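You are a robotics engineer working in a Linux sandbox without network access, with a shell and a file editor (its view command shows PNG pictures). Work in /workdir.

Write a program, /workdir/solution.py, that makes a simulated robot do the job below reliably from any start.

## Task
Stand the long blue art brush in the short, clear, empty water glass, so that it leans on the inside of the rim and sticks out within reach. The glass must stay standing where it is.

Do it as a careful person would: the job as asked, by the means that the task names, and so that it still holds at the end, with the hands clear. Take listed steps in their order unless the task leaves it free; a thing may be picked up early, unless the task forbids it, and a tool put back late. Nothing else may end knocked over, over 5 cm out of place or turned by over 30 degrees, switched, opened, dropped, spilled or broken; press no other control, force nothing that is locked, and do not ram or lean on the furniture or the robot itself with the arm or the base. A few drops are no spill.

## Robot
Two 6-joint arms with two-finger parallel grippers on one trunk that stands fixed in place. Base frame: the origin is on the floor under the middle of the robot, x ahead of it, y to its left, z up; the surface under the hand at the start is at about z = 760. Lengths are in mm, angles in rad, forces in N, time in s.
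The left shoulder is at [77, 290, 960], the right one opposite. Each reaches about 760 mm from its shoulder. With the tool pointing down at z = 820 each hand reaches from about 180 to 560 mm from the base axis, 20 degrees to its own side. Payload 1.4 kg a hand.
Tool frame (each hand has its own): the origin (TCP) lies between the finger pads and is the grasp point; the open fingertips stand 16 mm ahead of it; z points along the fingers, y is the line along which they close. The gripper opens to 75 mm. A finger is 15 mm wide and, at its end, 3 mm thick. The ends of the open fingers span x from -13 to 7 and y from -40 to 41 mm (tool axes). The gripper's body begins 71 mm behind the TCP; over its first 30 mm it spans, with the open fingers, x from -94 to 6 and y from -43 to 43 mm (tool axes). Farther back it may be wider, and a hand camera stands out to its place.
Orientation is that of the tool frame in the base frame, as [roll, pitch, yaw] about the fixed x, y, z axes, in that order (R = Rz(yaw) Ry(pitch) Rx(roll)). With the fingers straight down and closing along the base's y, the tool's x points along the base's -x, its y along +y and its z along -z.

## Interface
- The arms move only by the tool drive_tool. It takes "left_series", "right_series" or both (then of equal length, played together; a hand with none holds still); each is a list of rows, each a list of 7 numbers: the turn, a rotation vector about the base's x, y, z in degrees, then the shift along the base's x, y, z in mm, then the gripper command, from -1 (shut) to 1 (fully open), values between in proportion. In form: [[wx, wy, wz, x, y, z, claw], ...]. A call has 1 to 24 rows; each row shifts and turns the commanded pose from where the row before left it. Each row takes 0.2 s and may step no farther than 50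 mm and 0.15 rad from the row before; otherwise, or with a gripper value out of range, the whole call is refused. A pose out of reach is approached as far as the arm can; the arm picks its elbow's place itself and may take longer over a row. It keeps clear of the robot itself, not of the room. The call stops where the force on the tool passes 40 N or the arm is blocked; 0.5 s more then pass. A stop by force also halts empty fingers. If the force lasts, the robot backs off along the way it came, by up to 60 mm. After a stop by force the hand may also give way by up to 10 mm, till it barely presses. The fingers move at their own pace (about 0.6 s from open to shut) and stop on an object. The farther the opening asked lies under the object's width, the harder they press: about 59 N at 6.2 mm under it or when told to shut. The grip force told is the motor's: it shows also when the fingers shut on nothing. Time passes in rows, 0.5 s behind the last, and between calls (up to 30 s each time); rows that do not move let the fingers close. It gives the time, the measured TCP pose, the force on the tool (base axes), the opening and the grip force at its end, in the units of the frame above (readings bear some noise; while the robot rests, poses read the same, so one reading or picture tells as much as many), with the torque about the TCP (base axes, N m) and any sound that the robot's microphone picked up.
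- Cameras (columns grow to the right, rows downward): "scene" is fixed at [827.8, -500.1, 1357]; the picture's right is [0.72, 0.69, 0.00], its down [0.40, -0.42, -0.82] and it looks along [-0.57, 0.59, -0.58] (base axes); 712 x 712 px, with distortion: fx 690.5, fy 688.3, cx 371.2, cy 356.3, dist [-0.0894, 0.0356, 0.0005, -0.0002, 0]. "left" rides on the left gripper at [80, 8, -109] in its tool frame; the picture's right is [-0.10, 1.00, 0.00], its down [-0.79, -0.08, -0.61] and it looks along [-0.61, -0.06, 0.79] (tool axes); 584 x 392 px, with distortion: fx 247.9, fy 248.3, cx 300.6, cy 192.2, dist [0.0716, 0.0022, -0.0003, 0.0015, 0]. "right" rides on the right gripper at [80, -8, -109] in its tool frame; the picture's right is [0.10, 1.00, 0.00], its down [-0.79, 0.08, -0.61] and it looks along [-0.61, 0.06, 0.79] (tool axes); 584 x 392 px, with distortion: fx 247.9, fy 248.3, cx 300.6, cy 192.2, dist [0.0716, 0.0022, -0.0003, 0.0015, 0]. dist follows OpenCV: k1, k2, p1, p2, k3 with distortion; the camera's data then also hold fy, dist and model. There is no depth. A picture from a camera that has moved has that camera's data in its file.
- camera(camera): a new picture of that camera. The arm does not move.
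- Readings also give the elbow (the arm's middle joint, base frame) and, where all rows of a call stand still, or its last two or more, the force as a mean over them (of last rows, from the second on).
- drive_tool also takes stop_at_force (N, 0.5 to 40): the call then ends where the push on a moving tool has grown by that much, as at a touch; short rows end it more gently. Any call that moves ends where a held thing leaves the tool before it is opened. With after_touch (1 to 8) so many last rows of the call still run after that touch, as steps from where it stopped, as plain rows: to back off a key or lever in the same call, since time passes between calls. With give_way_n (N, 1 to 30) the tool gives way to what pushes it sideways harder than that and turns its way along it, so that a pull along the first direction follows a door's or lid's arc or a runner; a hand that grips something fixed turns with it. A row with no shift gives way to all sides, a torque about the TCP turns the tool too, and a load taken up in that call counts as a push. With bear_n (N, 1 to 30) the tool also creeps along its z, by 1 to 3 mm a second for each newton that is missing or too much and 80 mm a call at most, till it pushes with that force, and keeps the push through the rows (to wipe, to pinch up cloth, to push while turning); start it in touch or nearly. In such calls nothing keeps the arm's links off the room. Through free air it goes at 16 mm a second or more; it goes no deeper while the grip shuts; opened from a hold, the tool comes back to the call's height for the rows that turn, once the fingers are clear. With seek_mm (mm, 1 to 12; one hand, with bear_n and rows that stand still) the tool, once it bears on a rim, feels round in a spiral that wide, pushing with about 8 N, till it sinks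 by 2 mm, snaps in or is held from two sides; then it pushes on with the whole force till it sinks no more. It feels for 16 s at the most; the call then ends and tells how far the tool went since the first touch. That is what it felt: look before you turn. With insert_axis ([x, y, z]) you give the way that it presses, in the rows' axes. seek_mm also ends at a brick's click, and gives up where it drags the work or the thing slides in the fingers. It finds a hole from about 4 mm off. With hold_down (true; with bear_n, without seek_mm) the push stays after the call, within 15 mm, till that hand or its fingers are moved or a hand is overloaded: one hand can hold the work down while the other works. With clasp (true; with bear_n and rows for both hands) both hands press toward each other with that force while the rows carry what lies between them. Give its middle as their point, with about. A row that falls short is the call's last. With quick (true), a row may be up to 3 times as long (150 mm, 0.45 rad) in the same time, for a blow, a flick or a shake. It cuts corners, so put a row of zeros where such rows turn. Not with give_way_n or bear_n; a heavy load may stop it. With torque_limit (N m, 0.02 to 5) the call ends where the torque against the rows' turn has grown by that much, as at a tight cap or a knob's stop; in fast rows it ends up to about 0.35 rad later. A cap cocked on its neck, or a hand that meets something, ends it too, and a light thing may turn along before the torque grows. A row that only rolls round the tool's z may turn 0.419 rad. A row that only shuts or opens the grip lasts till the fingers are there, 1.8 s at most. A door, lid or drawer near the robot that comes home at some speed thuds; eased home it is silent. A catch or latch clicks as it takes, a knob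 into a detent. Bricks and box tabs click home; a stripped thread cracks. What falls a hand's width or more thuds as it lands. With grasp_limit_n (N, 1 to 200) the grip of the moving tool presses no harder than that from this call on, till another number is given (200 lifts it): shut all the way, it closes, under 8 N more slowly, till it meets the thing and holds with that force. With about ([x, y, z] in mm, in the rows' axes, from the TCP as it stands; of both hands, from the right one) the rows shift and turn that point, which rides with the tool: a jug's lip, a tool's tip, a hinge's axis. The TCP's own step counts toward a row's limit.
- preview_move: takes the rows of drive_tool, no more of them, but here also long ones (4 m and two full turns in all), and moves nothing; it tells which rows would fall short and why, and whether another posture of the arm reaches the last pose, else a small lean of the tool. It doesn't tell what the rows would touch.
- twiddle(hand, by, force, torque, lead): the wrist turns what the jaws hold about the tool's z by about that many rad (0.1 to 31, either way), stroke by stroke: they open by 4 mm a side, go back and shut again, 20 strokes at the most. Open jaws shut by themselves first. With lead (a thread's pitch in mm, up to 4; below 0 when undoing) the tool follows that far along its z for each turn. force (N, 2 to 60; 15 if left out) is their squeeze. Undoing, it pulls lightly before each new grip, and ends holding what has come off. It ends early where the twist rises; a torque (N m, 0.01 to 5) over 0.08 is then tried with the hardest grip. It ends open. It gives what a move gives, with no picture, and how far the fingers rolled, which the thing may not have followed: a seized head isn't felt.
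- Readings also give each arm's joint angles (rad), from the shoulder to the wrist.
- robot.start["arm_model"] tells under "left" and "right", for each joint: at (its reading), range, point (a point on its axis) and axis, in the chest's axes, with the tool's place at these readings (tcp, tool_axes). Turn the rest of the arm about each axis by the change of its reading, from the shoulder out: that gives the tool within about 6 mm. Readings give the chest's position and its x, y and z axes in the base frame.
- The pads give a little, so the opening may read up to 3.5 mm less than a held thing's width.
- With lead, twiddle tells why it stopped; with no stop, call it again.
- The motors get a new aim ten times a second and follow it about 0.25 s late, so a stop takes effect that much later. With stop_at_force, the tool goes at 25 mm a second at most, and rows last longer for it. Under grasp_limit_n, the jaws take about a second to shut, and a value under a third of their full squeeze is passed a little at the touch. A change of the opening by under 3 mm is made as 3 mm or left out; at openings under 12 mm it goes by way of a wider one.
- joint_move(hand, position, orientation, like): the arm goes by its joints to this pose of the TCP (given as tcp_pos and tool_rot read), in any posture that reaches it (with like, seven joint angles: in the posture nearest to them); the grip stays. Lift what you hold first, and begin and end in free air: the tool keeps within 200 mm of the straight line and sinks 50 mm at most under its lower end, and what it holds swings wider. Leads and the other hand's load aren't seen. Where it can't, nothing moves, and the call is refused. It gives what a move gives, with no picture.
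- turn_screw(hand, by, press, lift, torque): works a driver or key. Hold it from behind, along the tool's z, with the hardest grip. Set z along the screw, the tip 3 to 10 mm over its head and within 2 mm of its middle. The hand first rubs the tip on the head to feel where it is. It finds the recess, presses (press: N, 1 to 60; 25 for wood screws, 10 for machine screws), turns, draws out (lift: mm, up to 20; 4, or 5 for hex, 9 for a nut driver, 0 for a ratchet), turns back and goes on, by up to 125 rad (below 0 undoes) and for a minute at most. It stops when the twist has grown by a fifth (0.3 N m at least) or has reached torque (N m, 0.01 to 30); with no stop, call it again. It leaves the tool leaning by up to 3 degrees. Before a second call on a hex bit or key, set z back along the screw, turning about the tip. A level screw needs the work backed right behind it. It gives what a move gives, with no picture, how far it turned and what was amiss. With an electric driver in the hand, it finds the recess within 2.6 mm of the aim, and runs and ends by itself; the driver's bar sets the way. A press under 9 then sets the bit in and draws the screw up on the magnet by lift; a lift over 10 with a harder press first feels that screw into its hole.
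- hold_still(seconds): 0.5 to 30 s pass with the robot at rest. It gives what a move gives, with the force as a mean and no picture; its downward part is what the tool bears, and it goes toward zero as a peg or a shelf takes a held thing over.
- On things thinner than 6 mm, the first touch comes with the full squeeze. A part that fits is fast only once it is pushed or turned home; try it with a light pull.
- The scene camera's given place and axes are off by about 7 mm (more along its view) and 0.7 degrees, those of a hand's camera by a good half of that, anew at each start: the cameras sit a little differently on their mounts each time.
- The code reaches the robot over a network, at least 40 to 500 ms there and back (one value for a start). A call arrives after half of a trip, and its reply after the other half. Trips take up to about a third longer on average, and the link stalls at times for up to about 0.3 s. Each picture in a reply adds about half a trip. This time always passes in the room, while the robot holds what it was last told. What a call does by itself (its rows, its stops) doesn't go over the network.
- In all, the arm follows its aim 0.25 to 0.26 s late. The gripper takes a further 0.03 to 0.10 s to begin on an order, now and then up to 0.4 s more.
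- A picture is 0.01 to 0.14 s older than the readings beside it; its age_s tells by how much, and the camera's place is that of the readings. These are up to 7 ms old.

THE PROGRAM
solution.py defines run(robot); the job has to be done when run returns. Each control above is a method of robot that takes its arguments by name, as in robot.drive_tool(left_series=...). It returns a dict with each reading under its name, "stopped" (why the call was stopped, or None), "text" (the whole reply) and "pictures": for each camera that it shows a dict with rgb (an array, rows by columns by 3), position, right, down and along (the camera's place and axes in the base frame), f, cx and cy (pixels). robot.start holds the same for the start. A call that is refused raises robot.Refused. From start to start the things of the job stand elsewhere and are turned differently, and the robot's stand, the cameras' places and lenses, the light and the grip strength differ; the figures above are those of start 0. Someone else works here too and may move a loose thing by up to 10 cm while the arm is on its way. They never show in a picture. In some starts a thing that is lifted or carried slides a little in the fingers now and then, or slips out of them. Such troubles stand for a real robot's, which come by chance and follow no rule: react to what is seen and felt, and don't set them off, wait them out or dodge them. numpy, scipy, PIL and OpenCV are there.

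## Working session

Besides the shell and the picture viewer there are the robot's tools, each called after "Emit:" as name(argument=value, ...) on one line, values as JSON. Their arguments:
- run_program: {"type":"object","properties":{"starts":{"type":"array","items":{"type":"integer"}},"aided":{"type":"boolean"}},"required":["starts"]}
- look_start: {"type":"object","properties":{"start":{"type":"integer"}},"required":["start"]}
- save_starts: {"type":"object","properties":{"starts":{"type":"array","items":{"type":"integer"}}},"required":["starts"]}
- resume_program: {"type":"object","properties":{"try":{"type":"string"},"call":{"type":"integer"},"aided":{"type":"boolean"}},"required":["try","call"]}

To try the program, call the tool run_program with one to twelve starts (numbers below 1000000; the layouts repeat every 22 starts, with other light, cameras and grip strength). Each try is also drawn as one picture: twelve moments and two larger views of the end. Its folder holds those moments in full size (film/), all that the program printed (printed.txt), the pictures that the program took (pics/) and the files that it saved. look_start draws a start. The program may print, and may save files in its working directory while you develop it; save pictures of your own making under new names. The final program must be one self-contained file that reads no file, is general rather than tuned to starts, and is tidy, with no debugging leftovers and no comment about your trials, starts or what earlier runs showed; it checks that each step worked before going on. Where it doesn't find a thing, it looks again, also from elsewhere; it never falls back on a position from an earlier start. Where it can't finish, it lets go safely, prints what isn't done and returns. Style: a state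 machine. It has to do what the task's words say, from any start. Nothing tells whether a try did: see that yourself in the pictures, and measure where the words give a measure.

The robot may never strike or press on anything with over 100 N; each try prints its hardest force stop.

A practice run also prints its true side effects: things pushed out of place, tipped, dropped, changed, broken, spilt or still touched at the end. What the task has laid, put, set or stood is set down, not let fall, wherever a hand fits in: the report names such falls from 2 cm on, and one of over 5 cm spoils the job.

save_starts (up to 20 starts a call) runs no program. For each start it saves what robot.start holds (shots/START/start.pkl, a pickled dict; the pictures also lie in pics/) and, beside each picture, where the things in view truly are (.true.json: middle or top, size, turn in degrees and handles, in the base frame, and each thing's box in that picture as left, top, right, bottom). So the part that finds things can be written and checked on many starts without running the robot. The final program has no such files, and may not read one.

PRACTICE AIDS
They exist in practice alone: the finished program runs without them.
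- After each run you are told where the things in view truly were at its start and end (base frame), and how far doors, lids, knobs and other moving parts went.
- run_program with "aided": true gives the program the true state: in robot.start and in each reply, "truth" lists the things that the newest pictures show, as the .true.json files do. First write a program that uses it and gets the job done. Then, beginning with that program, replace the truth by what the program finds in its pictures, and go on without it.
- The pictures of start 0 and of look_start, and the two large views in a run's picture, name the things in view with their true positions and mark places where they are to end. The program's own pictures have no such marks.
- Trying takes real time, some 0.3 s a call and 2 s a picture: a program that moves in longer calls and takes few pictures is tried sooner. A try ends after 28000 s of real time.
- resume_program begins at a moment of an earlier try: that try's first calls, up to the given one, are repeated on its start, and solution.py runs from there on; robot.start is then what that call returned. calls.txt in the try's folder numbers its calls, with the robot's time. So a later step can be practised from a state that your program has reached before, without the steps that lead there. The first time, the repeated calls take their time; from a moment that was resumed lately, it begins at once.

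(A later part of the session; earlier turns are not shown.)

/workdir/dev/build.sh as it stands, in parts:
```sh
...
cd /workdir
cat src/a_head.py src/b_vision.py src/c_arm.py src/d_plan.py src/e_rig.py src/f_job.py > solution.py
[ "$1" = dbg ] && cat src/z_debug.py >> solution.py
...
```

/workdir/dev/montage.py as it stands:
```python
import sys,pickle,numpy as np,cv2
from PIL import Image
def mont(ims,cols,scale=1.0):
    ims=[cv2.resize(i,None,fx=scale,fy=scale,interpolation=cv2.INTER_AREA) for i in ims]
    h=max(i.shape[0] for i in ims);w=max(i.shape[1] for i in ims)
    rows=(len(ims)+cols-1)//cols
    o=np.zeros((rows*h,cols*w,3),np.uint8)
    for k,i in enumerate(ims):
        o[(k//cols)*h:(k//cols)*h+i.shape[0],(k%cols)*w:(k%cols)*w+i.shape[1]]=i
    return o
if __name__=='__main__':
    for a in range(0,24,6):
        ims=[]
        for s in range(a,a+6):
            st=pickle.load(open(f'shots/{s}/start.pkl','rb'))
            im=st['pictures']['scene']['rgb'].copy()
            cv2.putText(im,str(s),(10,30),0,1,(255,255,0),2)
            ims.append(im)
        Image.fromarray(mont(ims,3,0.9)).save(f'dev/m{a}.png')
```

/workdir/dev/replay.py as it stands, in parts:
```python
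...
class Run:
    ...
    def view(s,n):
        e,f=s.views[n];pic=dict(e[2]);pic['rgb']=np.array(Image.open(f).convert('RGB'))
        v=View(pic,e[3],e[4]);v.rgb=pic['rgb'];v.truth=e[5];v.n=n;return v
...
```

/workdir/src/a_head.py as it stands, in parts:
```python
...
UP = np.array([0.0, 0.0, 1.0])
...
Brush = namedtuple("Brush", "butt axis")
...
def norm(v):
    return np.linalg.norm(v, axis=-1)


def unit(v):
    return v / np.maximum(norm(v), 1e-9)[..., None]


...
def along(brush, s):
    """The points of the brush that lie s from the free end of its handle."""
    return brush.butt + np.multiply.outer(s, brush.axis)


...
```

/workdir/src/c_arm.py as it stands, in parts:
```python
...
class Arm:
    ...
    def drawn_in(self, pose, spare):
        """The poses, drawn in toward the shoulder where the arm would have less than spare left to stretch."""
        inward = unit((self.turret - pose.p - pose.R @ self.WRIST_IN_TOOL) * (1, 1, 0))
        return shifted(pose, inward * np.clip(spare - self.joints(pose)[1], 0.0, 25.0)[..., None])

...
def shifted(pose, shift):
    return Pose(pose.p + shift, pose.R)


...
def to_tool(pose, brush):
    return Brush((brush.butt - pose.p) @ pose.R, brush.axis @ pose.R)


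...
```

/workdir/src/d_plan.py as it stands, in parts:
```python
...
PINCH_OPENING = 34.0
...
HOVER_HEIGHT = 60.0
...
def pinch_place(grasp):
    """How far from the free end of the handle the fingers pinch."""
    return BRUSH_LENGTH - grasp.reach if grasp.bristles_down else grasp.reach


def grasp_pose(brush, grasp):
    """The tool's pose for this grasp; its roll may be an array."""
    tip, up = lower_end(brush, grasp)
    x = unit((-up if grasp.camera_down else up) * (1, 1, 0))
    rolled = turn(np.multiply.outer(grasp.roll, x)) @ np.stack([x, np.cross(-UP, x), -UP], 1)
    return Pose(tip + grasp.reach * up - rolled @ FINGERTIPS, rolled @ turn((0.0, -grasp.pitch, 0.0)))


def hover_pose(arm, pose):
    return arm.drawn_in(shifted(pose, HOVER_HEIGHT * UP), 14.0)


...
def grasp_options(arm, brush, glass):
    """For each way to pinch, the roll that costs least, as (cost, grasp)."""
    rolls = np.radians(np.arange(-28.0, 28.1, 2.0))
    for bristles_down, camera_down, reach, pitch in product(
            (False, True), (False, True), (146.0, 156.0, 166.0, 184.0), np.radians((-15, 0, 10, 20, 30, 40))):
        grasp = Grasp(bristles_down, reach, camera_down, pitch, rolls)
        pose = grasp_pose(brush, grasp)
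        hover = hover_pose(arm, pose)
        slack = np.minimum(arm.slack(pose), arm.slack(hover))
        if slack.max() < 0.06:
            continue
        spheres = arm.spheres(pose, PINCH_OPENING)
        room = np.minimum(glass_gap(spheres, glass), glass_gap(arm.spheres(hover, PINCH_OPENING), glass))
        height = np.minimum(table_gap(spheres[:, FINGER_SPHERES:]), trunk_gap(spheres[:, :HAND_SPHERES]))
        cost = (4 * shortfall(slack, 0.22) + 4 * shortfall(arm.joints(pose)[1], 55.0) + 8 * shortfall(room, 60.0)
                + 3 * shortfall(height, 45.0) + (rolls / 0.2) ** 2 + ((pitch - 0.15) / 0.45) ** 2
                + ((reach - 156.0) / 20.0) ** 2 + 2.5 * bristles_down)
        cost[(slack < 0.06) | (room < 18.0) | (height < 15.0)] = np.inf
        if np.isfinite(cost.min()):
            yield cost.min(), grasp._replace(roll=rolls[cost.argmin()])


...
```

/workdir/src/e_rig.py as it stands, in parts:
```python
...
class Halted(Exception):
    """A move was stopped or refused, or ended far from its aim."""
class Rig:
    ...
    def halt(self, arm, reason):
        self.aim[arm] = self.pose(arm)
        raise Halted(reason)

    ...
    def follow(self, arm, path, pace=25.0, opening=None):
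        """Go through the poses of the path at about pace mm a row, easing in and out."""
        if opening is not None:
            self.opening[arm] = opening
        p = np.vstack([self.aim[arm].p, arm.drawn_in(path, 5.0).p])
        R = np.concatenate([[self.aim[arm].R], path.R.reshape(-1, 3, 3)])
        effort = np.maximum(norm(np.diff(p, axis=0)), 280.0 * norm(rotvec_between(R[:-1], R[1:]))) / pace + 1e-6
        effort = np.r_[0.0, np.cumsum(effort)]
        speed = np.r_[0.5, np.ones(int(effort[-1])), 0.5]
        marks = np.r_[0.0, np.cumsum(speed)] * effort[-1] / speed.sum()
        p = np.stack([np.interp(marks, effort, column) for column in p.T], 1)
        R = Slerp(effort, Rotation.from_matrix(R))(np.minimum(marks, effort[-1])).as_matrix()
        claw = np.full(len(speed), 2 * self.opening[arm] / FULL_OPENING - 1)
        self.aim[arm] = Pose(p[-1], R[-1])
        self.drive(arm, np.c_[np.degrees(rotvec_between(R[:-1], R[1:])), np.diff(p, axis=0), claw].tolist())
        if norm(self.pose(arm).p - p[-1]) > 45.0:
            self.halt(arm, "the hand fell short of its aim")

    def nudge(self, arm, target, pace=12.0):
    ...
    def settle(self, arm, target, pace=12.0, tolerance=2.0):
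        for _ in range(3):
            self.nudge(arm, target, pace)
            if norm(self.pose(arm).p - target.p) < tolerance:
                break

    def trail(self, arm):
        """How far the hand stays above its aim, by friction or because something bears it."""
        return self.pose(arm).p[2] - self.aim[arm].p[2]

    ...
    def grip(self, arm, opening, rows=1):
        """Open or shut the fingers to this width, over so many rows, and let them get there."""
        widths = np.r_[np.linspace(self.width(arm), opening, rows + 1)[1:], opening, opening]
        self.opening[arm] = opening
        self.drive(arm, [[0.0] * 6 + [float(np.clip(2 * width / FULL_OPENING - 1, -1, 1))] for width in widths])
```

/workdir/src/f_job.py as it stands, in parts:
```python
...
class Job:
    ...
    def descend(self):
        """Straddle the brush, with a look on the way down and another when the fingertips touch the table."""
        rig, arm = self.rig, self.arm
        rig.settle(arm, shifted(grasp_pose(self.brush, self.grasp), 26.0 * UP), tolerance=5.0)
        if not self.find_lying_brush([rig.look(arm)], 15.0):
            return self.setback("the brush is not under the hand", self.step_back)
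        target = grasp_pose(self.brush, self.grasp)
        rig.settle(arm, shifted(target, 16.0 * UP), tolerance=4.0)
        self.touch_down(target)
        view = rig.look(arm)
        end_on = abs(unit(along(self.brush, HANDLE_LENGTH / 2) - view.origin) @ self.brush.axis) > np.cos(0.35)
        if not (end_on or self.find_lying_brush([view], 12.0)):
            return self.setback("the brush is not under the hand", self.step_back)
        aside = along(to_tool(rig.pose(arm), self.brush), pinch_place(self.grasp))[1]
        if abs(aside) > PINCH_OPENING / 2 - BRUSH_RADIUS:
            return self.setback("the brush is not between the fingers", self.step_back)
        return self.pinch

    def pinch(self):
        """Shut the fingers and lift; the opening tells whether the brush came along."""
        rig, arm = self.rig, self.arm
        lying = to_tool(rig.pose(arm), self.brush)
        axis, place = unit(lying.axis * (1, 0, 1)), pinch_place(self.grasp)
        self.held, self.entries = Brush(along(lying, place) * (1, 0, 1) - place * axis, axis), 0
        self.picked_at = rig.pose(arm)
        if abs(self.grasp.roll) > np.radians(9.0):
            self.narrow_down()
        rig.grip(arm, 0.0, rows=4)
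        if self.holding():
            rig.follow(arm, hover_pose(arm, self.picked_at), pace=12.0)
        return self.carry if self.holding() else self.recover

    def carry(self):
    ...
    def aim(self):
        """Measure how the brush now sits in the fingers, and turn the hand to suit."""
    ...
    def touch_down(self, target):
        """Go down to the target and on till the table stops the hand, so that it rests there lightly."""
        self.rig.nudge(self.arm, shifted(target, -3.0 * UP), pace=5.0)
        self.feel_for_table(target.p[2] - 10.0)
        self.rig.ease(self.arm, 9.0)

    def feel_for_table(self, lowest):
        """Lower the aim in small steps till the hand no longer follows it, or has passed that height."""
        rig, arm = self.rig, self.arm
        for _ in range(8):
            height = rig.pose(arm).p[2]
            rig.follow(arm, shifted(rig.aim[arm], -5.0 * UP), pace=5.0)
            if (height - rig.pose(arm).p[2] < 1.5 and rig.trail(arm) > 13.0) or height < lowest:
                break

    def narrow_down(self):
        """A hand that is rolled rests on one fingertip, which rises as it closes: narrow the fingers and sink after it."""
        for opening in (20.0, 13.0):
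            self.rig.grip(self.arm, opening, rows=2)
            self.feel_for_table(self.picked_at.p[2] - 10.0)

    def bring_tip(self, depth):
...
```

```bash
cd /workdir && grep -v "seen \[" runs/016_start10/debug.txt | cut -c1-200 | tail -32; echo; grep -v "seen \[" runs/016_start10/debug.txt | cut -c1-200 | sed -n '/#8[0-9] /,/#99 /p' | grep "#"; echo; cat runs/016_start0/debug.txt | cut -c1-220 | head -30; python3 dev/replay.py 16:0 1.3 7 14
```

```text
   #136 right rows 3 t 250.1 p [566.4 104.6 790.5] lag [ 2.9  0.  10.8] tw 0.006 st 48 F [-5.0, -4.0, 2.6] w 7.8  
   #137 right rows 3 t 251.5 p [568.3 106.4 790.2] lag [ 4.8  1.8 15.5] tw 0.017 st 48 F [-3.3, -3.0, 2.4] w 7.8  
   #138 right rows 2 t 252.7 p [568.5 106.7 790.8] lag [5.  2.1 9.6] tw 0.019 st 48 F [-1.2, -0.3, 0.9] w 7.8  
   #139 right rows 5 t 254.9 p [575.6 109.6 798. ] lag [12.1  5.  16.8] tw 0.058 st 48 F [-0.5, -0.1, 0.4] w 33.8  
   #140 right rows 5 t 256.8 p [575.7 106.7 845.9] lag [  0.1  -2.9 -12.1] tw 0.016 st 40 F [6.7, 4.9, -2.5] w 33.8  
     rim #141 scene ('0.47', array([-1.7, -1.7,  3. ]))
     FIT mis 0.7 mid [572.4 136.2 764.5] d [1.3 4.7 0. ] dang 0.3 glass [ 389.9 -107.3] corr [(array([0.2, 0. , 0. ]), array([-0.1, -0.2, -1.5]))]
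       TRUE [568.0, 130.0, 764.0] -73.0 90 [225.0, 9.0, 10.0] [757.0, 771.0] [386.0, -115.0] rel err [ 0.5 -1.5  0.5]
   #142 right rows 8 t 260.4 p [585.4  66.  850.9] lag [ 3.7  3.5 16.1] tw 0.023 st 14 F [4.6, 2.1, 1.6] w 33.8  
     FIT mis 1.2 mid [572.9 149.5 764.8] d [ 0.5 13.4  0.3] dang 0.3 glass [ 389.9 -107.3] corr [(array([ 0.4,  1.4, -1.1]), array([ 0.2, -4.3, -0.9])), (array([ 0.5, -0.1, -0.1]), array([-0.3,  3.2, 
       TRUE [568.0, 130.0, 764.0] -73.0 90 [225.0, 9.0, 10.0] [757.0, 771.0] [386.0, -115.0] rel err [ 1.  11.9  0.8]
   RESULT 28 20 184 plan
   #145 right rows 5 t 263.6 p [585.1  65.9 850.4] lag [ 3.4  3.4 15.6] tw 0.020 st 14 F [-1.7, -0.9, 1.6] w 33.8  
     FIT mis 0.7 mid [572.4 136.2 764.5] d [1.3 4.7 0. ] dang 0.3 glass [ 389.9 -107.3] corr [(array([0.2, 0. , 0. ]), array([-0.1, -0.2, -1.5]))]
       TRUE [568.0, 130.0, 764.0] -73.0 90 [225.0, 9.0, 10.0] [757.0, 771.0] [386.0, -115.0] rel err [ 0.5 -1.5  0.5]
     FIT mis 0.7 mid [572.4 136.2 764.5] d [1.4 4.7 0. ] dang 0.3 glass [ 389.9 -107.3] corr [(array([0.2, 0. , 0. ]), array([-0.1, -0.2, -1.5]))]
       TRUE [568.0, 130.0, 764.0] -73.0 90 [225.0, 9.0, 10.0] [757.0, 771.0] [386.0, -115.0] rel err [ 0.5 -1.5  0.5]
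   #148 right rows 10 t 268.6 p [580.5  92.7 845.9] lag [ 3.6  0.4 12.5] tw 0.013 st 26 F [1.1, 0.7, 1.7] w 33.8  
     FIT mis 0.8 mid [572.1 143.1 764.9] d [-0.2  7.   0.3] dang 0.1 glass [ 389.9 -107.3] corr [(array([-1.9,  0.7, -2.4]), array([ 0.4, -2.7, -1.9])), (array([ 0.4, -0. , -0.1]), array([-0.4,  2. , 
       TRUE [568.0, 130.0, 764.0] -73.0 90 [225.0, 9.0, 10.0] [757.0, 771.0] [386.0, -115.0] rel err [0.2 5.5 0.9]
     rim #150 scene None
   #151 right rows 5 t 272.1 p [576.  109.5 799.6] lag [ 2.3 -3.2  8. ] tw 0.013 st 18 F [1.3, 1.1, -0.1] w 33.8  
   #152 right rows 2 t 273.3 p [578.3 113.  802.7] lag [ 3.2 -3.4  6.6] tw 0.016 st 17 F [-4.6, -4.1, 0.5] w 33.8  
     FIT mis 0.7 mid [571.3 159.8 765. ] d [ 0.2  2.9 -5.4] dang 2.4 glass [ 389.9 -107.3] corr [(array([ 0.1,  0.9, -1.2]), array([-0.1, -1.9, -0.6]))]
       TRUE [571.0, 132.0, 764.0] -69.0 54 [225.0, 9.0, 10.0] [757.0, 772.0] [386.0, -115.0] rel err [-3.6 20.1  1. ]
   #154 right rows 3 t 275.2 p [580.8 122.  797.9] lag [ 2.8 -1.6 12.2] tw 0.019 st 13 F [-12.3, -11.9, 3.1] w 33.8  
   #155 right rows 2 t 276.4 p [582.7 122.5 798.2] lag [ 4.2  0.7 18.1] tw 0.024 st 12 F [-5.7, -5.0, 3.3] w 33.8  
   #156 right rows 2 t 277.6 p [583.7 121.9 798.2] lag [ 6.1  2.3 21.5] tw 0.035 st 13 F [3.9, 4.2, 3.9] w 33.8  
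   #157 right rows 5 t 279.4 p [584.6 123.7 796.4] lag [ 7.7  5.1 38.4] tw 0.050 st 11 F [-4.5, -3.9, 8.4] w 33.8  
   #158 right rows 3 t 280.8 p [587.3 126.5 796.8] lag [10.4  7.9 43.8] tw 0.068 st 11 F [-2.0, -1.8, 6.7] w 33.8  
   #159 right rows 3 t 282.2 p [587.7 126.8 796.7] lag [ 0.4  0.3 -0.1] tw 0.004 st 10 F [-3.5, -1.7, 7.3] w 33.8  
   #160 right rows 4 t 283.8 p [571.4 110.5 805. ] lag [ -9.5  -9.8 -51.7] tw 0.084 st 14 F [7.0, 6.1, -2.0] w 33.8  

     rim #81 scene None
   #82 right rows 5 t 151.0 p [543.3  99.9 801.7] lag [4.1 0.9 7.2] tw 0.016 st 23 F [-7.9, -8.4, 0.9] w 33.6  
   #84 right rows 3 t 152.9 p [543.6 102.  796. ] lag [ 5.  -1.3 12.4] tw 0.026 st 27 F [4.1, 5.6, 3.5] w 33.6  
   #85 right rows 2 t 154.1 p [543.5 102.  795.6] lag [ 5.8 -3.4 17.2] tw 0.039 st 28 F [2.5, 3.8, 4.3] w 33.6  
   #86 right rows 2 t 155.3 p [543.6 102.1 795.1] lag [ 5.9 -5.  19.2] tw 0.052 st 28 F [1.0, 2.2, 5.4] w 33.6  
   #87 right rows 5 t 157.1 p [544.1 101.3 793.9] lag [ 6.  -6.8 36.9] tw 0.063 st 28 F [-3.5, -2.8, 9.2] w 33.6  
   #88 right rows 3 t 158.5 p [544.2 101.5 793.5] lag [ 6.1 -6.6 41.5] tw 0.063 st 28 F [-9.0, -8.6, 10.4] w 33.8  
   #89 right rows 3 t 159.9 p [543.7 102.7 795.3] lag [ 5.6 -5.4 10.8] tw 0.046 st 27 F [-6.5, -6.8, 2.3] w 33.6  
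   #91 right rows 4 t 162.0 p [541.2 106.  792.3] lag [ 3.1 -2.1  7.8] tw 0.014 st 27 F [-5.5, -5.7, 2.3] w 19.7  
   #92 right rows 3 t 163.4 p [543.2 108.7 792. ] lag [ 5.1  0.6 12.5] tw 0.020 st 28 F [-1.2, -0.1, 2.2] w 19.7  
   #93 right rows 3 t 164.8 p [542.9 109.  791.8] lag [ 4.8  0.9 17.3] tw 0.023 st 28 F [3.3, 4.0, 4.7] w 19.7  
   #94 right rows 4 t 166.4 p [542.3 108.7 790.2] lag [ 4.2  0.6 15.7] tw 0.022 st 28 F [1.3, 1.2, 3.6] w 12.6  
   #95 right rows 3 t 167.8 p [542.2 108.8 789.7] lag [ 4.1  0.7 20.2] tw 0.022 st 28 F [-0.7, -1.5, 5.3] w 12.8  
   #96 right rows 6 t 179.4 p [544.4 111.2 789.4] lag [ 6.3  3.1 19.9] tw 0.034 st 28 F [-1.6, -1.3, 3.4] w 8.2  
   #97 right rows 9 t 182.1 p [542.  100.9 842.1] lag [ -1.7  -1.8 -13.2] tw 0.026 st 17 F [-2.6, -3.1, -2.6] w 8.2  
   #99 right rows 11 t 185.6 p [547.9 105.7 815.4] lag [2.5 1.2 9.9] tw 0.008 st 27 F [0.8, 0.4, 1.8] w 8.2  

     keys ['stopped', 'text', 'taken', 'truth', 'pictures']
     seen [('#1', 'scene', ([9, 165], [0.0, 166.0], 110), 0.97)]
     FIT mis 1.0 mid [576.2 145.9 764.3] d [ 6.7 -3.9 -0.2] dang 0.3 glass [ 353.1 -184.6] corr [(array([ 0. , -0.2,  0. ]), array([-0.4,  0.3, -2.8]))]
       TRUE [565.0, 149.0, 765.0] -13.0 0 [225.0, 9.0, 10.0] [760.0, 770.0] [344.0, -184.0] rel err [ 2.2 -2.5 -0.7]
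     keys ['stopped', 'text', 'taken', 'truth', 'pictures']
     seen [('#2', 'scene', ([10, 165], [0.0, 166.0], 109), 0.97)]
     FIT mis 1.1 mid [576.6 145.9 764.3] d [ 7.1 -3.9 -0.2] dang 0.3 glass [ 353.  -184.5] corr [(array([ 0. , -0.2,  0. ]), array([-0.4,  0.3, -2.8]))]
       TRUE [565.0, 149.0, 765.0] -13.0 0 [225.0, 9.0, 10.0] [760.0, 770.0] [344.0, -184.0] rel err [ 2.5 -2.5 -0.7]
     seen [('#3', 'scene', ([8, 165], [0.0, 166.0], 111), 0.97)]
     FIT mis 0.9 mid [575.9 145.9 764.3] d [ 6.4 -3.9 -0.2] dang 0.3 glass [ 353.1 -184.6] corr [(array([ 0. , -0.2,  0. ]), array([-0.4,  0.2, -2.8]))]
       TRUE [565.0, 149.0, 765.0] -13.0 0 [225.0, 9.0, 10.0] [760.0, 770.0] [344.0, -184.0] rel err [ 1.8 -2.5 -0.7]
     seen [('#4', 'scene', ([8, 165], [0.0, 166.0], 111), 0.97)]
     FIT mis 0.9 mid [575.9 145.9 764.3] d [ 6.4 -3.9 -0.2] dang 0.2 glass [ 353.1 -184.6] corr [(array([ 0. , -0.2,  0. ]), array([-0.4,  0.2, -2.8]))]
       TRUE [565.0, 149.0, 765.0] -13.0 0 [225.0, 9.0, 10.0] [760.0, 770.0] [344.0, -184.0] rel err [ 1.8 -2.5 -0.7]
     seen [('#5', 'scene', ([10, 165], [0.0, 166.0], 109), 0.97)]
     FIT mis 1.1 mid [576.6 145.9 764.3] d [ 7.1 -3.9 -0.2] dang 0.3 glass [ 353.  -184.5] corr [(array([ 0. , -0.2,  0. ]), array([-0.4,  0.3, -2.8]))]
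       TRUE [565.0, 149.0, 765.0] -13.0 0 [225.0, 9.0, 10.0] [760.0, 770.0] [344.0, -184.0] rel err [ 2.5 -2.6 -0.7]
   #6 left rows 14 t 7.7 p [629.7 138.6 838.6] lag [-0.3 -0.9  3.9] tw 0.009 st 19 F [0.0, -0.3, 2.8] w 33.8  
  the brush is not where it was
   RESULT 28 30 166 survey
   #9 left rows 5 t 9.6 p [629.9 139.  838.7] lag [-0.1 -0.5  4. ] tw 0.009 st 19 F [-1.6, 0.3, 1.0] w 33.8  
     seen [('#10', 'scene', ([9, 165], [0.0, 166.0], 111), 0.97)]
     FIT mis 1.0 mid [575.9 146.  764.3] d [ 6.7 -3.9 -0.2] dang 0.3 glass [ 353.1 -184.6] corr [(array([ 0. , -0.2,  0. ]), array([-0.4,  0.3, -2.8]))]
       TRUE [565.0, 149.0, 765.0] -13.0 0 [225.0, 9.0, 10.0] [760.0, 770.0] [344.0, -184.0] rel err [ 1.8 -2.4 -0.7]
     seen [('#11', 'scene', ([8, 165], [0.0, 166.0], 111), 0.97)]
     FIT mis 0.9 mid [575.8 145.9 764.3] d [ 6.4 -3.9 -0.2] dang 0.3 glass [ 353.1 -184.6] corr [(array([ 0. , -0.2,  0. ]), array([-0.4,  0.2, -2.8]))]
       TRUE [565.0, 149.0, 765.0] -13.0 0 [225.0, 9.0, 10.0] [760.0, 770.0] [344.0, -184.0] rel err [ 1.7 -2.5 -0.7]
     seen [('#12', 'scene', ([9, 165], [0.0, 166.0], 111), 0.97)]
     FIT mis 1.0 mid [575.9 146.  764.3] d [ 6.7 -3.9 -0.2] dang 0.3 glass [ 353.1 -184.6] corr [(array([ 0. , -0.2,  0. ]), array([-0.4,  0.3, -2.8]))]
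       TRUE [565.0, 149.0, 765.0] -13.0 0 [225.0, 9.0, 10.0] [760.0, 770.0] [344.0, -184.0] rel err [ 1.8 -2.4 -0.7]
```

View /workdir/runs/016_start10/film.png

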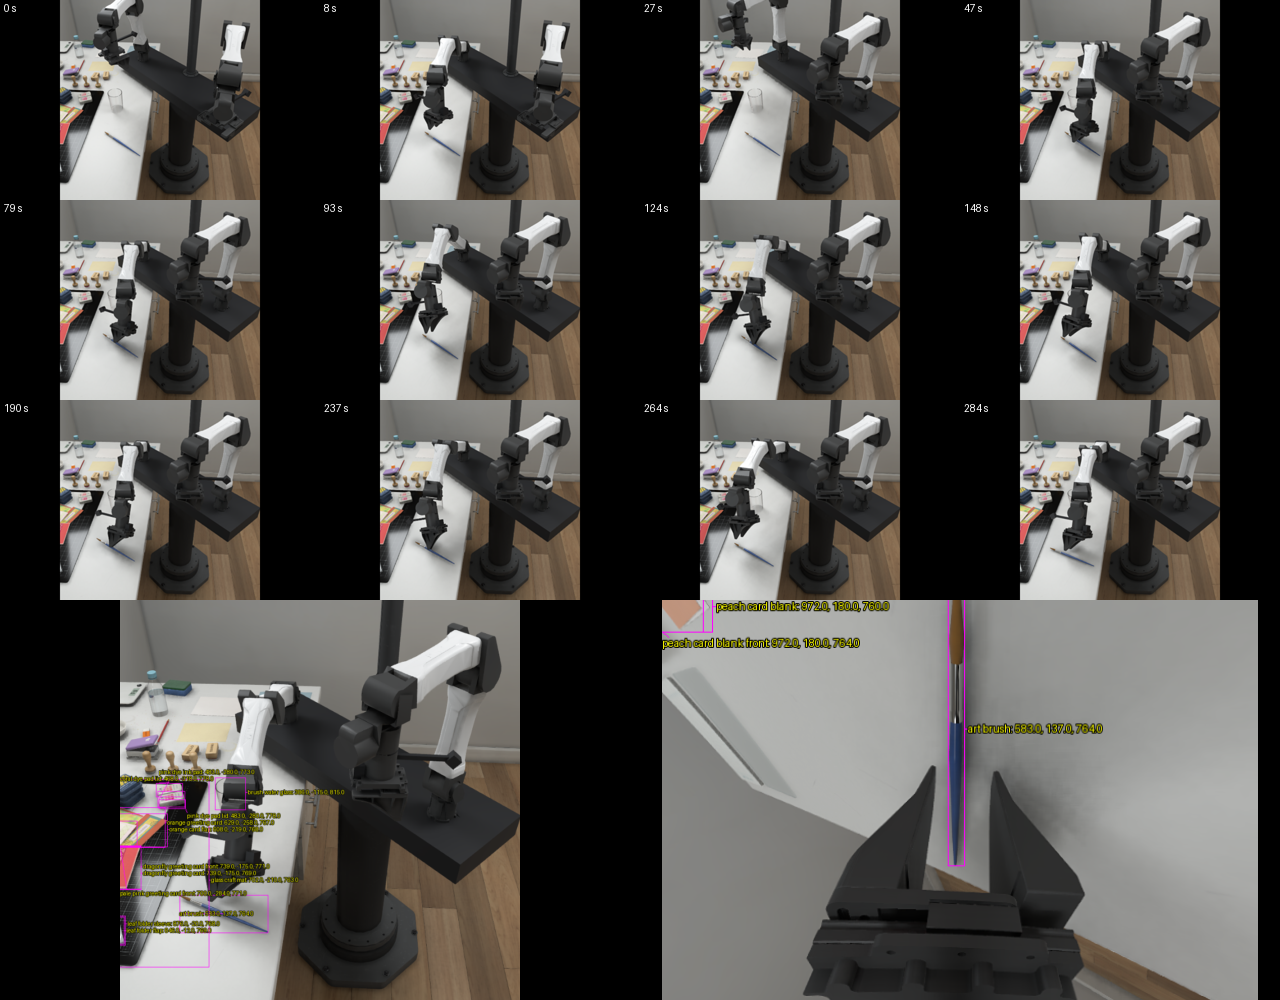

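View /workdir/dev/a.png

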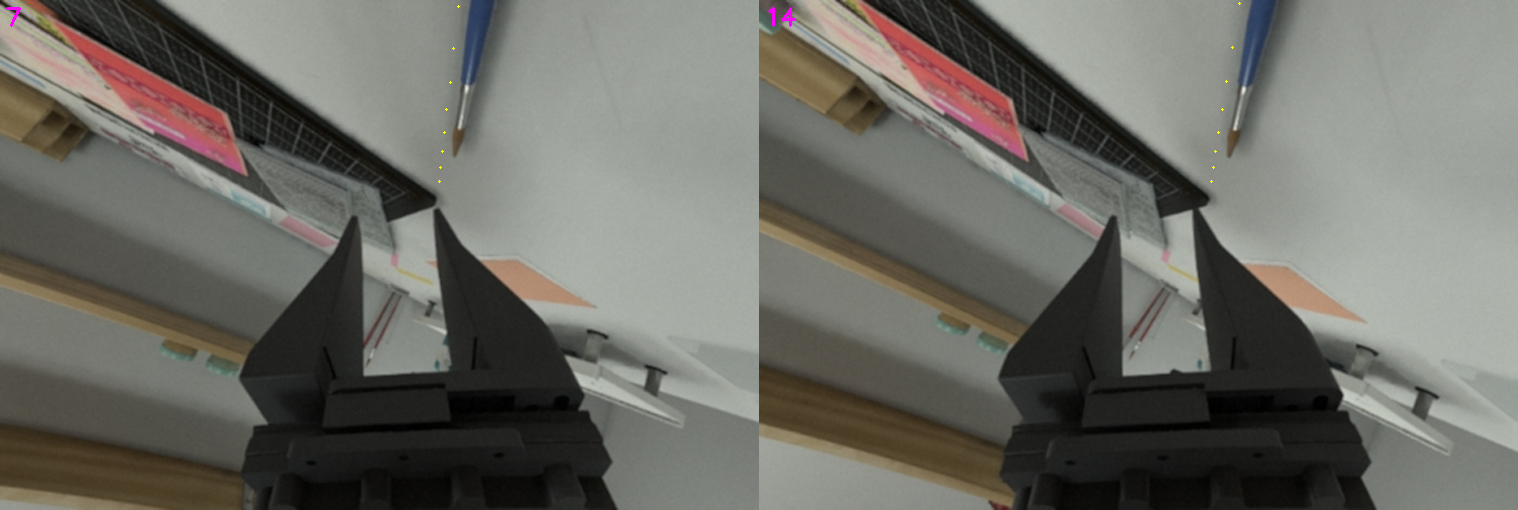

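```bash
cd /workdir && python3 - <<'E'
def sub(p,a,b):
    s=open(p).read(); assert s.count(a)==1,(p,a,s.count(a)); open(p,'w').write(s.replace(a,b))
V,R,J,P='src/b_vision.py','src/e_rig.py','src/f_job.py','src/d_plan.py'
sub(P,'''def hover_pose(arm, pose):
    return arm.drawn_in(shifted(pose, HOVER_HEIGHT * UP), 14.0)
''','''def straddle_pose(brush, grasp, height):
    """The pose with the open fingers that far above the table, which a rolled hand meets early with one of them."""
    pose = grasp_pose(brush, grasp)
    return shifted(pose, height * UP - (PINCH_OPENING / 2 + 3.0) * abs(np.tan(grasp.roll)) * pose.R[:, 2])


def hover_pose(arm, pose):
    """Above the pose and back along the fingers, where the hand's camera has the brush in view."""
    return arm.drawn_in(shifted(pose, HOVER_HEIGHT * (0.45 * UP - 0.7 * pose.R[..., 2])), 14.0)
''')
sub(P,"np.arange(-28.0, 28.1, 2.0)","np.arange(-36.0, 36.1, 2.0)")
sub(J,"shifted(grasp_pose(self.brush, self.grasp), 26.0 * UP)","straddle_pose(self.brush, self.grasp, 26.0)")
sub(J,'''        target = grasp_pose(self.brush, self.grasp)
        rig.settle(arm, shifted(target, 16.0 * UP), tolerance=4.0)
        self.touch_down(target)
''','''        rig.settle(arm, straddle_pose(self.brush, self.grasp, 16.0), tolerance=4.0)
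        self.touch_down(straddle_pose(self.brush, self.grasp, 0.0))
''')
sub(J,'''        lying = to_tool(rig.pose(arm), self.brush)
        axis, place = unit(lying.axis * (1, 0, 1)), pinch_place(self.grasp)
        self.held, self.entries = Brush(along(lying, place) * (1, 0, 1) - place * axis, axis), 0
        self.picked_at = rig.pose(arm)
        if abs(self.grasp.roll) > np.radians(9.0):
            self.narrow_down()
''','''        if abs(self.grasp.roll) > np.radians(9.0):
            self.narrow_down()
        self.picked_at = rig.pose(arm)
        lying = to_tool(self.picked_at, self.brush)
        axis, place = unit(lying.axis * (1, 0, 1)), pinch_place(self.grasp)
        self.held, self.entries = Brush(along(lying, place) * (1, 0, 1) - place * axis, axis), 0
''')
sub(J,'''        for _ in range(8):
            height = rig.pose(arm).p[2]
            rig.follow(arm, shifted(rig.aim[arm], -5.0 * UP), pace=5.0)
            if (height - rig.pose(arm).p[2] < 1.5 and rig.trail(arm) > 13.0) or height < lowest:
                break
''','''        for _ in range(8):
            height = rig.pose(arm).p[2]
            if rig.trail(arm) > 22.0:
                break
            rig.follow(arm, shifted(rig.aim[arm], -5.0 * UP), pace=5.0)
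            if (height - rig.pose(arm).p[2] < 1.5 and rig.trail(arm) > 13.0) or height < lowest:
                break
''')
sub(J,'''        """A hand that is rolled rests on one fingertip, which rises as it closes: narrow the fingers and sink after it."""
        for opening in (20.0, 13.0):
            self.rig.grip(self.arm, opening, rows=2)
            self.feel_for_table(self.picked_at.p[2] - 10.0)
''','''        """A rolled hand rests on one fingertip, which rises as it closes: narrow the fingers and sink after it."""
        lowest = self.rig.pose(self.arm).p[2] - 12.0
        for opening in (20.0, 13.0):
            self.rig.grip(self.arm, opening, rows=2)
            self.feel_for_table(lowest)
''')
sub(R,'''        """Go through the poses of the path at about pace mm a row, easing in and out."""
        if opening is not None:
            self.opening[arm] = opening
''','''        """Go along the path; a hand that is held back on it stops pushing."""
        if opening is not None:
            self.opening[arm] = opening
        self.play(arm, path, pace)
        if norm(self.pose(arm).p - self.aim[arm].p) > 45.0:
            self.play(arm, self.pose(arm), pace)
            raise Halted("the hand fell short of its aim")

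    def play(self, arm, path, pace):
        """Move the aim through the poses of the path at about pace mm a row, easing in and out."""
''')
sub(R,'''        if norm(self.pose(arm).p - p[-1]) > 45.0:
            self.halt(arm, "the hand fell short of its aim")
''','')
E
sed -n 48,100p src/e_rig.py; dev/build.sh dbg; export OMP_NUM_THREADS=1 OPENBLAS_NUM_THREADS=1; time (seq 0 17 | xargs -P $(nproc) -I{} python3 dev/t_plan3.py {} > dev/plan3_b.txt); awk '{print $1,($1=="OK"?$2:"")}' dev/plan3_b.txt | sort -k2n | uniq -c | tr '\n' ';'; echo; grep NONE dev/plan3_b.txt; awk '$1=="OK" && $2>=22' dev/plan3_b.txt
```

```text
        pose = self.pose(arm)
        return View(picture, np.concatenate(parts), pose.p + pose.R @ arm.WRIST_IN_TOOL)

    def halt(self, arm, reason):
        self.aim[arm] = self.pose(arm)
        raise Halted(reason)

    def drive(self, arm, rows):
        """Play the rows. Where they aren't played in full, the robot goes on from the pose that it got to."""
        cut_short = False
        for first in range(0, len(rows), 24):
            try:
                self.reading.update(self.robot.drive_tool(**{arm.side + "_series": rows[first:first + 24]}))
            except self.robot.Refused as refusal:
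                self.halt(arm, refusal)
            if self.reading["stopped"]:
                self.halt(arm, self.reading["stopped"])
            cut_short |= "out of reach" in self.reading["text"]
        if cut_short:
            self.aim[arm] = self.pose(arm)

    def follow(self, arm, path, pace=25.0, opening=None):
        """Go along the path; a hand that is held back on it stops pushing."""
        if opening is not None:
            self.opening[arm] = opening
        self.play(arm, path, pace)
        if norm(self.pose(arm).p - self.aim[arm].p) > 45.0:
            self.play(arm, self.pose(arm), pace)
            raise Halted("the hand fell short of its aim")

    def play(self, arm, path, pace):
        """Move the aim through the poses of the path at about pace mm a row, easing in and out."""
        p = np.vstack([self.aim[arm].p, arm.drawn_in(path, 5.0).p])
        R = np.concatenate([[self.aim[arm].R], path.R.reshape(-1, 3, 3)])
        effort = np.maximum(norm(np.diff(p, axis=0)), 280.0 * norm(rotvec_between(R[:-1], R[1:]))) / pace + 1e-6
        effort = np.r_[0.0, np.cumsum(effort)]
        speed = np.r_[0.5, np.ones(int(effort[-1])), 0.5]
        marks = np.r_[0.0, np.cumsum(speed)] * effort[-1] / speed.sum()
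        p = np.stack([np.interp(marks, effort, column) for column in p.T], 1)
        R = Slerp(effort, Rotation.from_matrix(R))(np.minimum(marks, effort[-1])).as_matrix()
        claw = np.full(len(speed), 2 * self.opening[arm] / FULL_OPENING - 1)
        self.aim[arm] = Pose(p[-1], R[-1])
        self.drive(arm, np.c_[np.degrees(rotvec_between(R[:-1], R[1:])), np.diff(p, axis=0), claw].tolist())

    def nudge(self, arm, target, pace=12.0):
        """Move the aim by what the read pose lacks to the target, which makes up for the joints' friction."""
        now, aim = self.pose(arm), self.aim[arm]
        lead, twist = limited(aim.p - now.p, 16.0), limited(rotvec_between(now.R, aim.R), 0.1)
        self.follow(arm, Pose(target.p + lead, target.R @ turn(twist @ now.R)), pace)

    def settle(self, arm, target, pace=12.0, tolerance=2.0):
        for _ in range(3):
            self.nudge(arm, target, pace)
1601 solution.py
      1 NONE ;    153 OK 0;     47 OK 2;     40 OK 4;     29 OK 6;     26 OK 8;     16 OK 10;     17 OK 12;     22 OK 14;     14 OK 16;      8 OK 18;      5 OK 20;      6 OK 22;      7 OK 24;      1 OK 26;      2 OK 28;      1 OK 30;      1 OK 34;
NONE 9 3 G [470.   6.] B [690.  42.] -162 t 0.1 options [('left', 0), ('right', 0)]
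OK 22 0 3 G [455.   6.] B [627. 128.] -142 t 0.5 left (False, 146.0, False) 10 [] st 38
OK 24 1 3 G [470.   6.] B [642. 128.] -142 t 0.4 left (False, 146.0, False) 10 [] st 30
OK 24 2 3 G [455.   6.] B [704. 113.] -137 t 0.3 left (False, 156.0, True) -15 [] st 16
OK 22 3 8 G [434. -47.] B [500.  18.] -6 t 0.6 left (False, 146.0, True) 10 [] st 14
OK 30 3 9 G [444. -40.] B [715. 128.] 97 t 0.4 left (False, 166.0, False) 30 [] st 18
OK 24 3 12 G [ 426. -111.] B [620.  82.] 67 t 0.7 left (False, 166.0, False) 20 [] st 27
OK 22 5 3 G [470.   6.] B [616.  90.] -122 t 0.5 left (True, 166.0, False) 10 [] st 21
OK 34 7 12 G [ 426. -111.] B [712. 165.] 70 t 0.6 left (True, 166.0, False) 20 [] st 21
OK 22 10 18 G [375.  -1.] B [576.  68.] 15 t 0.4 left (True, 166.0, False) 10 [] st 67
OK 22 11 12 G [ 426. -111.] B [651. 251.] 82 t 0.6 left (False, 166.0, False) 20 [] st 22
OK 24 11 16 G [382. -29.] B [665. 152.] 85 t 0.6 left (False, 166.0, False) 20 [] st 24
OK 28 12 3 G [455.   6.] B [695. 130.] -128 t 0.5 left (False, 166.0, True) 0 [] st 23
OK 24 13 2 G [ 455. -148.] B [649.  73.] -127 t 0.6 left (False, 166.0, True) 0 [] st 25
OK 24 13 9 G [444. -40.] B [674. 105.] 90 t 0.6 left (False, 166.0, False) 30 [] st 20
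OK 22 13 16 G [382. -29.] B [690. 112.] 101 t 0.5 left (False, 166.0, True) -15 [] st 20
OK 24 15 16 G [382. -29.] B [686. 141.] 96 t 0.5 left (False, 166.0, False) 30 [] st 24
OK 28 16 12 G [ 411. -111.] B [689. 107.] 90 t 0.4 left (False, 156.0, False) 30 [] st 20
OK 26 16 16 G [367. -29.] B [669. 148.] 82 t 0.6 left (False, 156.0, False) 20 [] st 23
real	4m8.530s
user	3m58.902s
sys	0m7.224s
```

Emit:
run_program(starts=[223,3,25,47], aided=true)

```text
start 223: the program ran to its end; ended at 119 s after 65 calls; force stops 0; side effects: none; picture: runs/017_start223/film.png
truly, at the start (base frame, mm): art brush middle [627.0, 128.0, 765.0], turned -142.0 degrees; water jar top [455.0, 6.0, 769.0], turned 116.0 degrees; brush water glass middle [455.0, 6.0, 815.0], turned 116.0 degrees; pink dye pad lid middle [483.0, -280.0, 778.0], turned -111.0 degrees; yellow blending tool middle [357.0, -364.0, 796.0], turned -135.0 degrees; pink dye ink pad middle [483.0, -280.0, 773.0], turned -111.0 degrees; coral dye pad lid middle [468.0, -318.0, 778.0], turned -111.0 degrees; coral dye ink pad middle [468.0, -318.0, 773.0], turned -111.0 degrees; wooden stamp middle [269.0, -417.0, 772.0], turned -127.0 degrees; pink blending tool middle [407.0, -414.0, 796.0], turned -135.0 degrees; orange card flap middle [608.0, -219.0, 768.0], turned to -0.0 degrees (shut 0.0, open 178.0); wooden stamp middle [325.0, -452.0, 772.0], turned -141.0 degrees
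truly, at the end (base frame, mm): art brush middle [427.0, 13.0, 869.0], turned 155.0 degrees; water jar top [455.0, 6.0, 769.0], turned 116.0 degrees; orange card flap middle [608.0, -219.0, 768.0], turned to -0.0 degrees (shut 0.0, open 178.0); orange greeting card middle [629.0, -258.0, 767.0], turned -156.0 degrees; pink dye pad lid middle [483.0, -280.0, 778.0], turned -111.0 degrees; pink dye ink pad middle [483.0, -280.0, 773.0], turned -111.0 degrees; glass craft mat middle [702.0, -210.0, 763.0], turned -135.0 degrees; coral dye pad lid middle [468.0, -318.0, 778.0], turned -111.0 degrees; brush water glass middle [455.0, 6.0, 815.0], turned 116.0 degrees; dragonfly greeting card front middle [739.0, -175.0, 771.0], turned to -0.0 degrees (shut 0.0, open 178.0); dragonfly greeting card middle [739.0, -175.0, 769.0], turned -130.0 degrees; pale pink greeting card front middle [700.0, -284.0, 771.0], turned to -0.0 degrees (shut 0.0, open 178.0); coral dye ink pad middle [468.0, -318.0, 773.0], turned -111.0 degrees; green pigment pad lid middle [569.0, -375.0, 779.0], turned -157.0 degrees; green pigment ink pad middle [569.0, -375.0, 773.0], turned -157.0 degrees; yellow blending tool middle [357.0, -364.0, 796.0], turned -135.0 degrees
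truly, parts that move: orange card flap turns from 0 (shut) to 178 (open) degrees: -0 at the start, -0 to -0 on the way, -0 at the end; dragonfly greeting card front turns from 0 (shut) to 178 (open) degrees: -0 at the start, -0 to -0 on the way, -0 at the end; pale pink greeting card front turns from 0 (shut) to 178 (open) degrees: -0 at the start, -0 to -0 on the way, -0 at the end; leaf folder flap turns from 0 (shut) to 178 (open) degrees: -0 at the start, -0 to -0 on the way, -0 at the end; flower folder flap turns from 0 (shut) to 178 (open) degrees: -0 at the start, -0 to -0 on the way, -0 at the end
survey
plan
post_lookout
approach
plan
post_lookout
approach
descend
  the brush is not under the hand
step_back
survey
plan
post_lookout
approach
descend
pinch
carry
aim
insert
release
verify
finish
Done: the brush stands in the glass and leans on the rim.

start 3: the program ran to its end; ended at 83 s after 56 calls; force stops 0; side effects: none; picture: runs/017_start3/film.png
truly, at the start (base frame, mm): art brush middle [627.0, 128.0, 765.0], turned -142.0 degrees; water jar top [455.0, 6.0, 769.0], turned 116.0 degrees; brush water glass middle [455.0, 6.0, 815.0], turned 116.0 degrees; pink dye pad lid middle [483.0, -280.0, 778.0], turned -111.0 degrees; pink dye ink pad middle [483.0, -280.0, 773.0], turned -111.0 degrees; yellow blending tool middle [357.0, -364.0, 796.0], turned -135.0 degrees; coral dye pad lid middle [468.0, -318.0, 778.0], turned -111.0 degrees; coral dye ink pad middle [468.0, -318.0, 773.0], turned -111.0 degrees; pink blending tool middle [407.0, -414.0, 796.0], turned -135.0 degrees; orange card flap middle [608.0, -219.0, 768.0], turned to -0.0 degrees (shut 0.0, open 178.0)
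truly, at the end (base frame, mm): art brush middle [451.0, 33.0, 869.0], turned 98.0 degrees; water jar top [455.0, 6.0, 769.0], turned 116.0 degrees; pink dye pad lid middle [483.0, -280.0, 778.0], turned -111.0 degrees; pink dye ink pad middle [483.0, -280.0, 773.0], turned -111.0 degrees; coral dye pad lid middle [468.0, -318.0, 778.0], turned -111.0 degrees; orange card flap middle [608.0, -219.0, 768.0], turned to -0.0 degrees (shut 0.0, open 178.0); coral dye ink pad middle [468.0, -318.0, 773.0], turned -111.0 degrees; brush water glass middle [455.0, 6.0, 815.0], turned 116.0 degrees; glass craft mat middle [702.0, -210.0, 763.0], turned -135.0 degrees; pale pink greeting card front middle [700.0, -284.0, 771.0], turned to -0.0 degrees (shut 0.0, open 178.0); dragonfly greeting card front middle [739.0, -175.0, 771.0], turned to -0.0 degrees (shut 0.0, open 178.0); dragonfly greeting card middle [739.0, -175.0, 769.0], turned -130.0 degrees
truly, parts that move: orange card flap turns from 0 (shut) to 178 (open) degrees: -0 at the start, -0 to -0 on the way, -0 at the end; pale pink greeting card front turns from 0 (shut) to 178 (open) degrees: -0 at the start, -0 to -0 on the way, -0 at the end; leaf folder flap turns from 0 (shut) to 178 (open) degrees: -0 at the start, -0 to -0 on the way, -0 at the end; dragonfly greeting card front turns from 0 (shut) to 178 (open) degrees: -0 at the start, -0 to -0 on the way, -0 at the end; flower folder flap turns from 0 (shut) to 178 (open) degrees: -0 at the start, -0 to -0 on the way, -0 at the end
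survey
plan
post_lookout
approach
descend
pinch
carry
aim
replan
post_lookout
carry
aim
insert
release
verify
finish
Done: the brush stands in the glass and leans on the rim.

start 25: the program ran to its end; ended at 83 s after 61 calls; force stops 0; side effects: none; picture: runs/017_start25/film.png
truly, at the start (base frame, mm): art brush middle [627.0, 128.0, 765.0], turned -142.0 degrees; water jar top [455.0, 6.0, 769.0], turned 116.0 degrees; brush water glass middle [455.0, 6.0, 815.0], turned 116.0 degrees; pink dye pad lid middle [483.0, -280.0, 778.0], turned -111.0 degrees; yellow blending tool middle [357.0, -364.0, 796.0], turned -135.0 degrees; pink dye ink pad middle [483.0, -280.0, 773.0], turned -111.0 degrees; coral dye pad lid middle [468.0, -318.0, 778.0], turned -111.0 degrees; coral dye ink pad middle [468.0, -318.0, 773.0], turned -111.0 degrees; wooden stamp middle [269.0, -417.0, 772.0], turned -127.0 degrees; pink blending tool middle [407.0, -414.0, 796.0], turned -135.0 degrees; orange card flap middle [608.0, -219.0, 768.0], turned to -0.0 degrees (shut 0.0, open 178.0)
truly, at the end (base frame, mm): art brush middle [440.0, -16.0, 869.0], turned -122.0 degrees; water jar top [455.0, 6.0, 769.0], turned 116.0 degrees; brush water glass middle [455.0, 6.0, 815.0], turned 116.0 degrees; pink dye pad lid middle [483.0, -280.0, 778.0], turned -111.0 degrees; pink dye ink pad middle [483.0, -280.0, 773.0], turned -111.0 degrees
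truly, parts that move: orange card flap turns from 0 (shut) to 178 (open) degrees: -0 at the start, -0 to -0 on the way, -0 at the end; leaf folder flap turns from 0 (shut) to 178 (open) degrees: -0 at the start, -0 to -0 on the way, -0 at the end; pale pink greeting card front turns from 0 (shut) to 178 (open) degrees: -0 at the start, -0 to -0 on the way, -0 at the end; dragonfly greeting card front turns from 0 (shut) to 178 (open) degrees: -0 at the start, -0 to -0 on the way, -0 at the end; flower folder flap turns from 0 (shut) to 178 (open) degrees: -0 at the start, -0 to -0 on the way, -0 at the end
survey
plan
post_lookout
approach
plan
post_lookout
approach
descend
  the brush is not under the hand
step_back
survey
plan
post_lookout
approach
descend
pinch
carry
aim
insert
release
verify
finish
Done: the brush stands in the glass and leans on the rim.

start 47: the program ran to its end; ended at 95 s after 61 calls; force stops 0; side effects: none; picture: runs/017_start47/film.png
truly, at the start (base frame, mm): art brush middle [627.0, 128.0, 765.0], turned -142.0 degrees; water jar top [455.0, 6.0, 769.0], turned 116.0 degrees; brush water glass middle [455.0, 6.0, 815.0], turned 116.0 degrees; pink dye pad lid middle [483.0, -280.0, 778.0], turned -111.0 degrees; pink dye ink pad middle [483.0, -280.0, 773.0], turned -111.0 degrees; yellow blending tool middle [357.0, -364.0, 796.0], turned -135.0 degrees; coral dye pad lid middle [468.0, -318.0, 778.0], turned -111.0 degrees; coral dye ink pad middle [468.0, -318.0, 773.0], turned -111.0 degrees; orange card flap middle [608.0, -219.0, 768.0], turned to -0.0 degrees (shut 0.0, open 178.0); pink blending tool middle [407.0, -414.0, 796.0], turned -135.0 degrees; wooden stamp middle [269.0, -417.0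, 772.0], turned -127.0 degrees; orange greeting card middle [629.0, -258.0, 767.0], turned -156.0 degrees; wooden stamp middle [325.0, -453.0, 772.0], turned -141.0 degrees; yellow pigment pad lid middle [567.0, -380.0, 815.0], turned -164.0 degrees; yellow pigment ink pad middle [567.0, -380.0, 809.0], turned -164.0 degrees; red pigment pad lid middle [569.0, -379.0, 797.0], turned -159.0 degrees
truly, at the end (base frame, mm): art brush middle [428.0, 1.0, 868.0], turned -164.0 degrees; water jar top [455.0, 6.0, 769.0], turned 116.0 degrees; brush water glass middle [455.0, 6.0, 815.0], turned 116.0 degrees; yellow blending tool middle [357.0, -364.0, 796.0], turned -135.0 degrees; pink dye pad lid middle [483.0, -280.0, 778.0], turned -111.0 degrees; pink dye ink pad middle [483.0, -280.0, 773.0], turned -111.0 degrees; coral dye pad lid middle [468.0, -318.0, 778.0], turned -111.0 degrees; coral dye ink pad middle [468.0, -318.0, 773.0], turned -111.0 degrees; wooden stamp middle [269.0, -417.0, 772.0], turned -127.0 degrees; pink blending tool middle [407.0, -414.0, 796.0], turned -135.0 degrees; orange card flap middle [608.0, -219.0, 768.0], turned to -0.0 degrees (shut 0.0, open 178.0); wooden stamp middle [325.0, -453.0, 772.0], turned -141.0 degrees; yellow pigment pad lid middle [567.0, -380.0, 815.0], turned -164.0 degrees; yellow pigment ink pad middle [567.0, -380.0, 809.0], turned -164.0 degrees; orange greeting card middle [629.0, -258.0, 767.0], turned -156.0 degrees; red pigment pad lid middle [569.0, -379.0, 797.0], turned -159.0 degrees
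truly, parts that move: orange card flap turns from 0 (shut) to 178 (open) degrees: -0 at the start, -0 to -0 on the way, -0 at the end; dragonfly greeting card front turns from 0 (shut) to 178 (open) degrees: -0 at the start, -0 to -0 on the way, -0 at the end; leaf folder flap turns from 0 (shut) to 178 (open) degrees: -0 at the start, -0 to -0 on the way, -0 at the end; flower folder flap turns from 0 (shut) to 178 (open) degrees: -0 at the start, -0 to -0 on the way, -0 at the end; peach card blank front turns from 0 (shut) to 178 (open) degrees: 2.4 at the start, 2.4 to 2.4 on the way, 2.4 at the end
survey
plan
post_lookout
approach
plan
post_lookout
approach
descend
pinch
carry
aim
insert
release
verify
finish
Done: the brush stands in the glass and leans on the rim.
```

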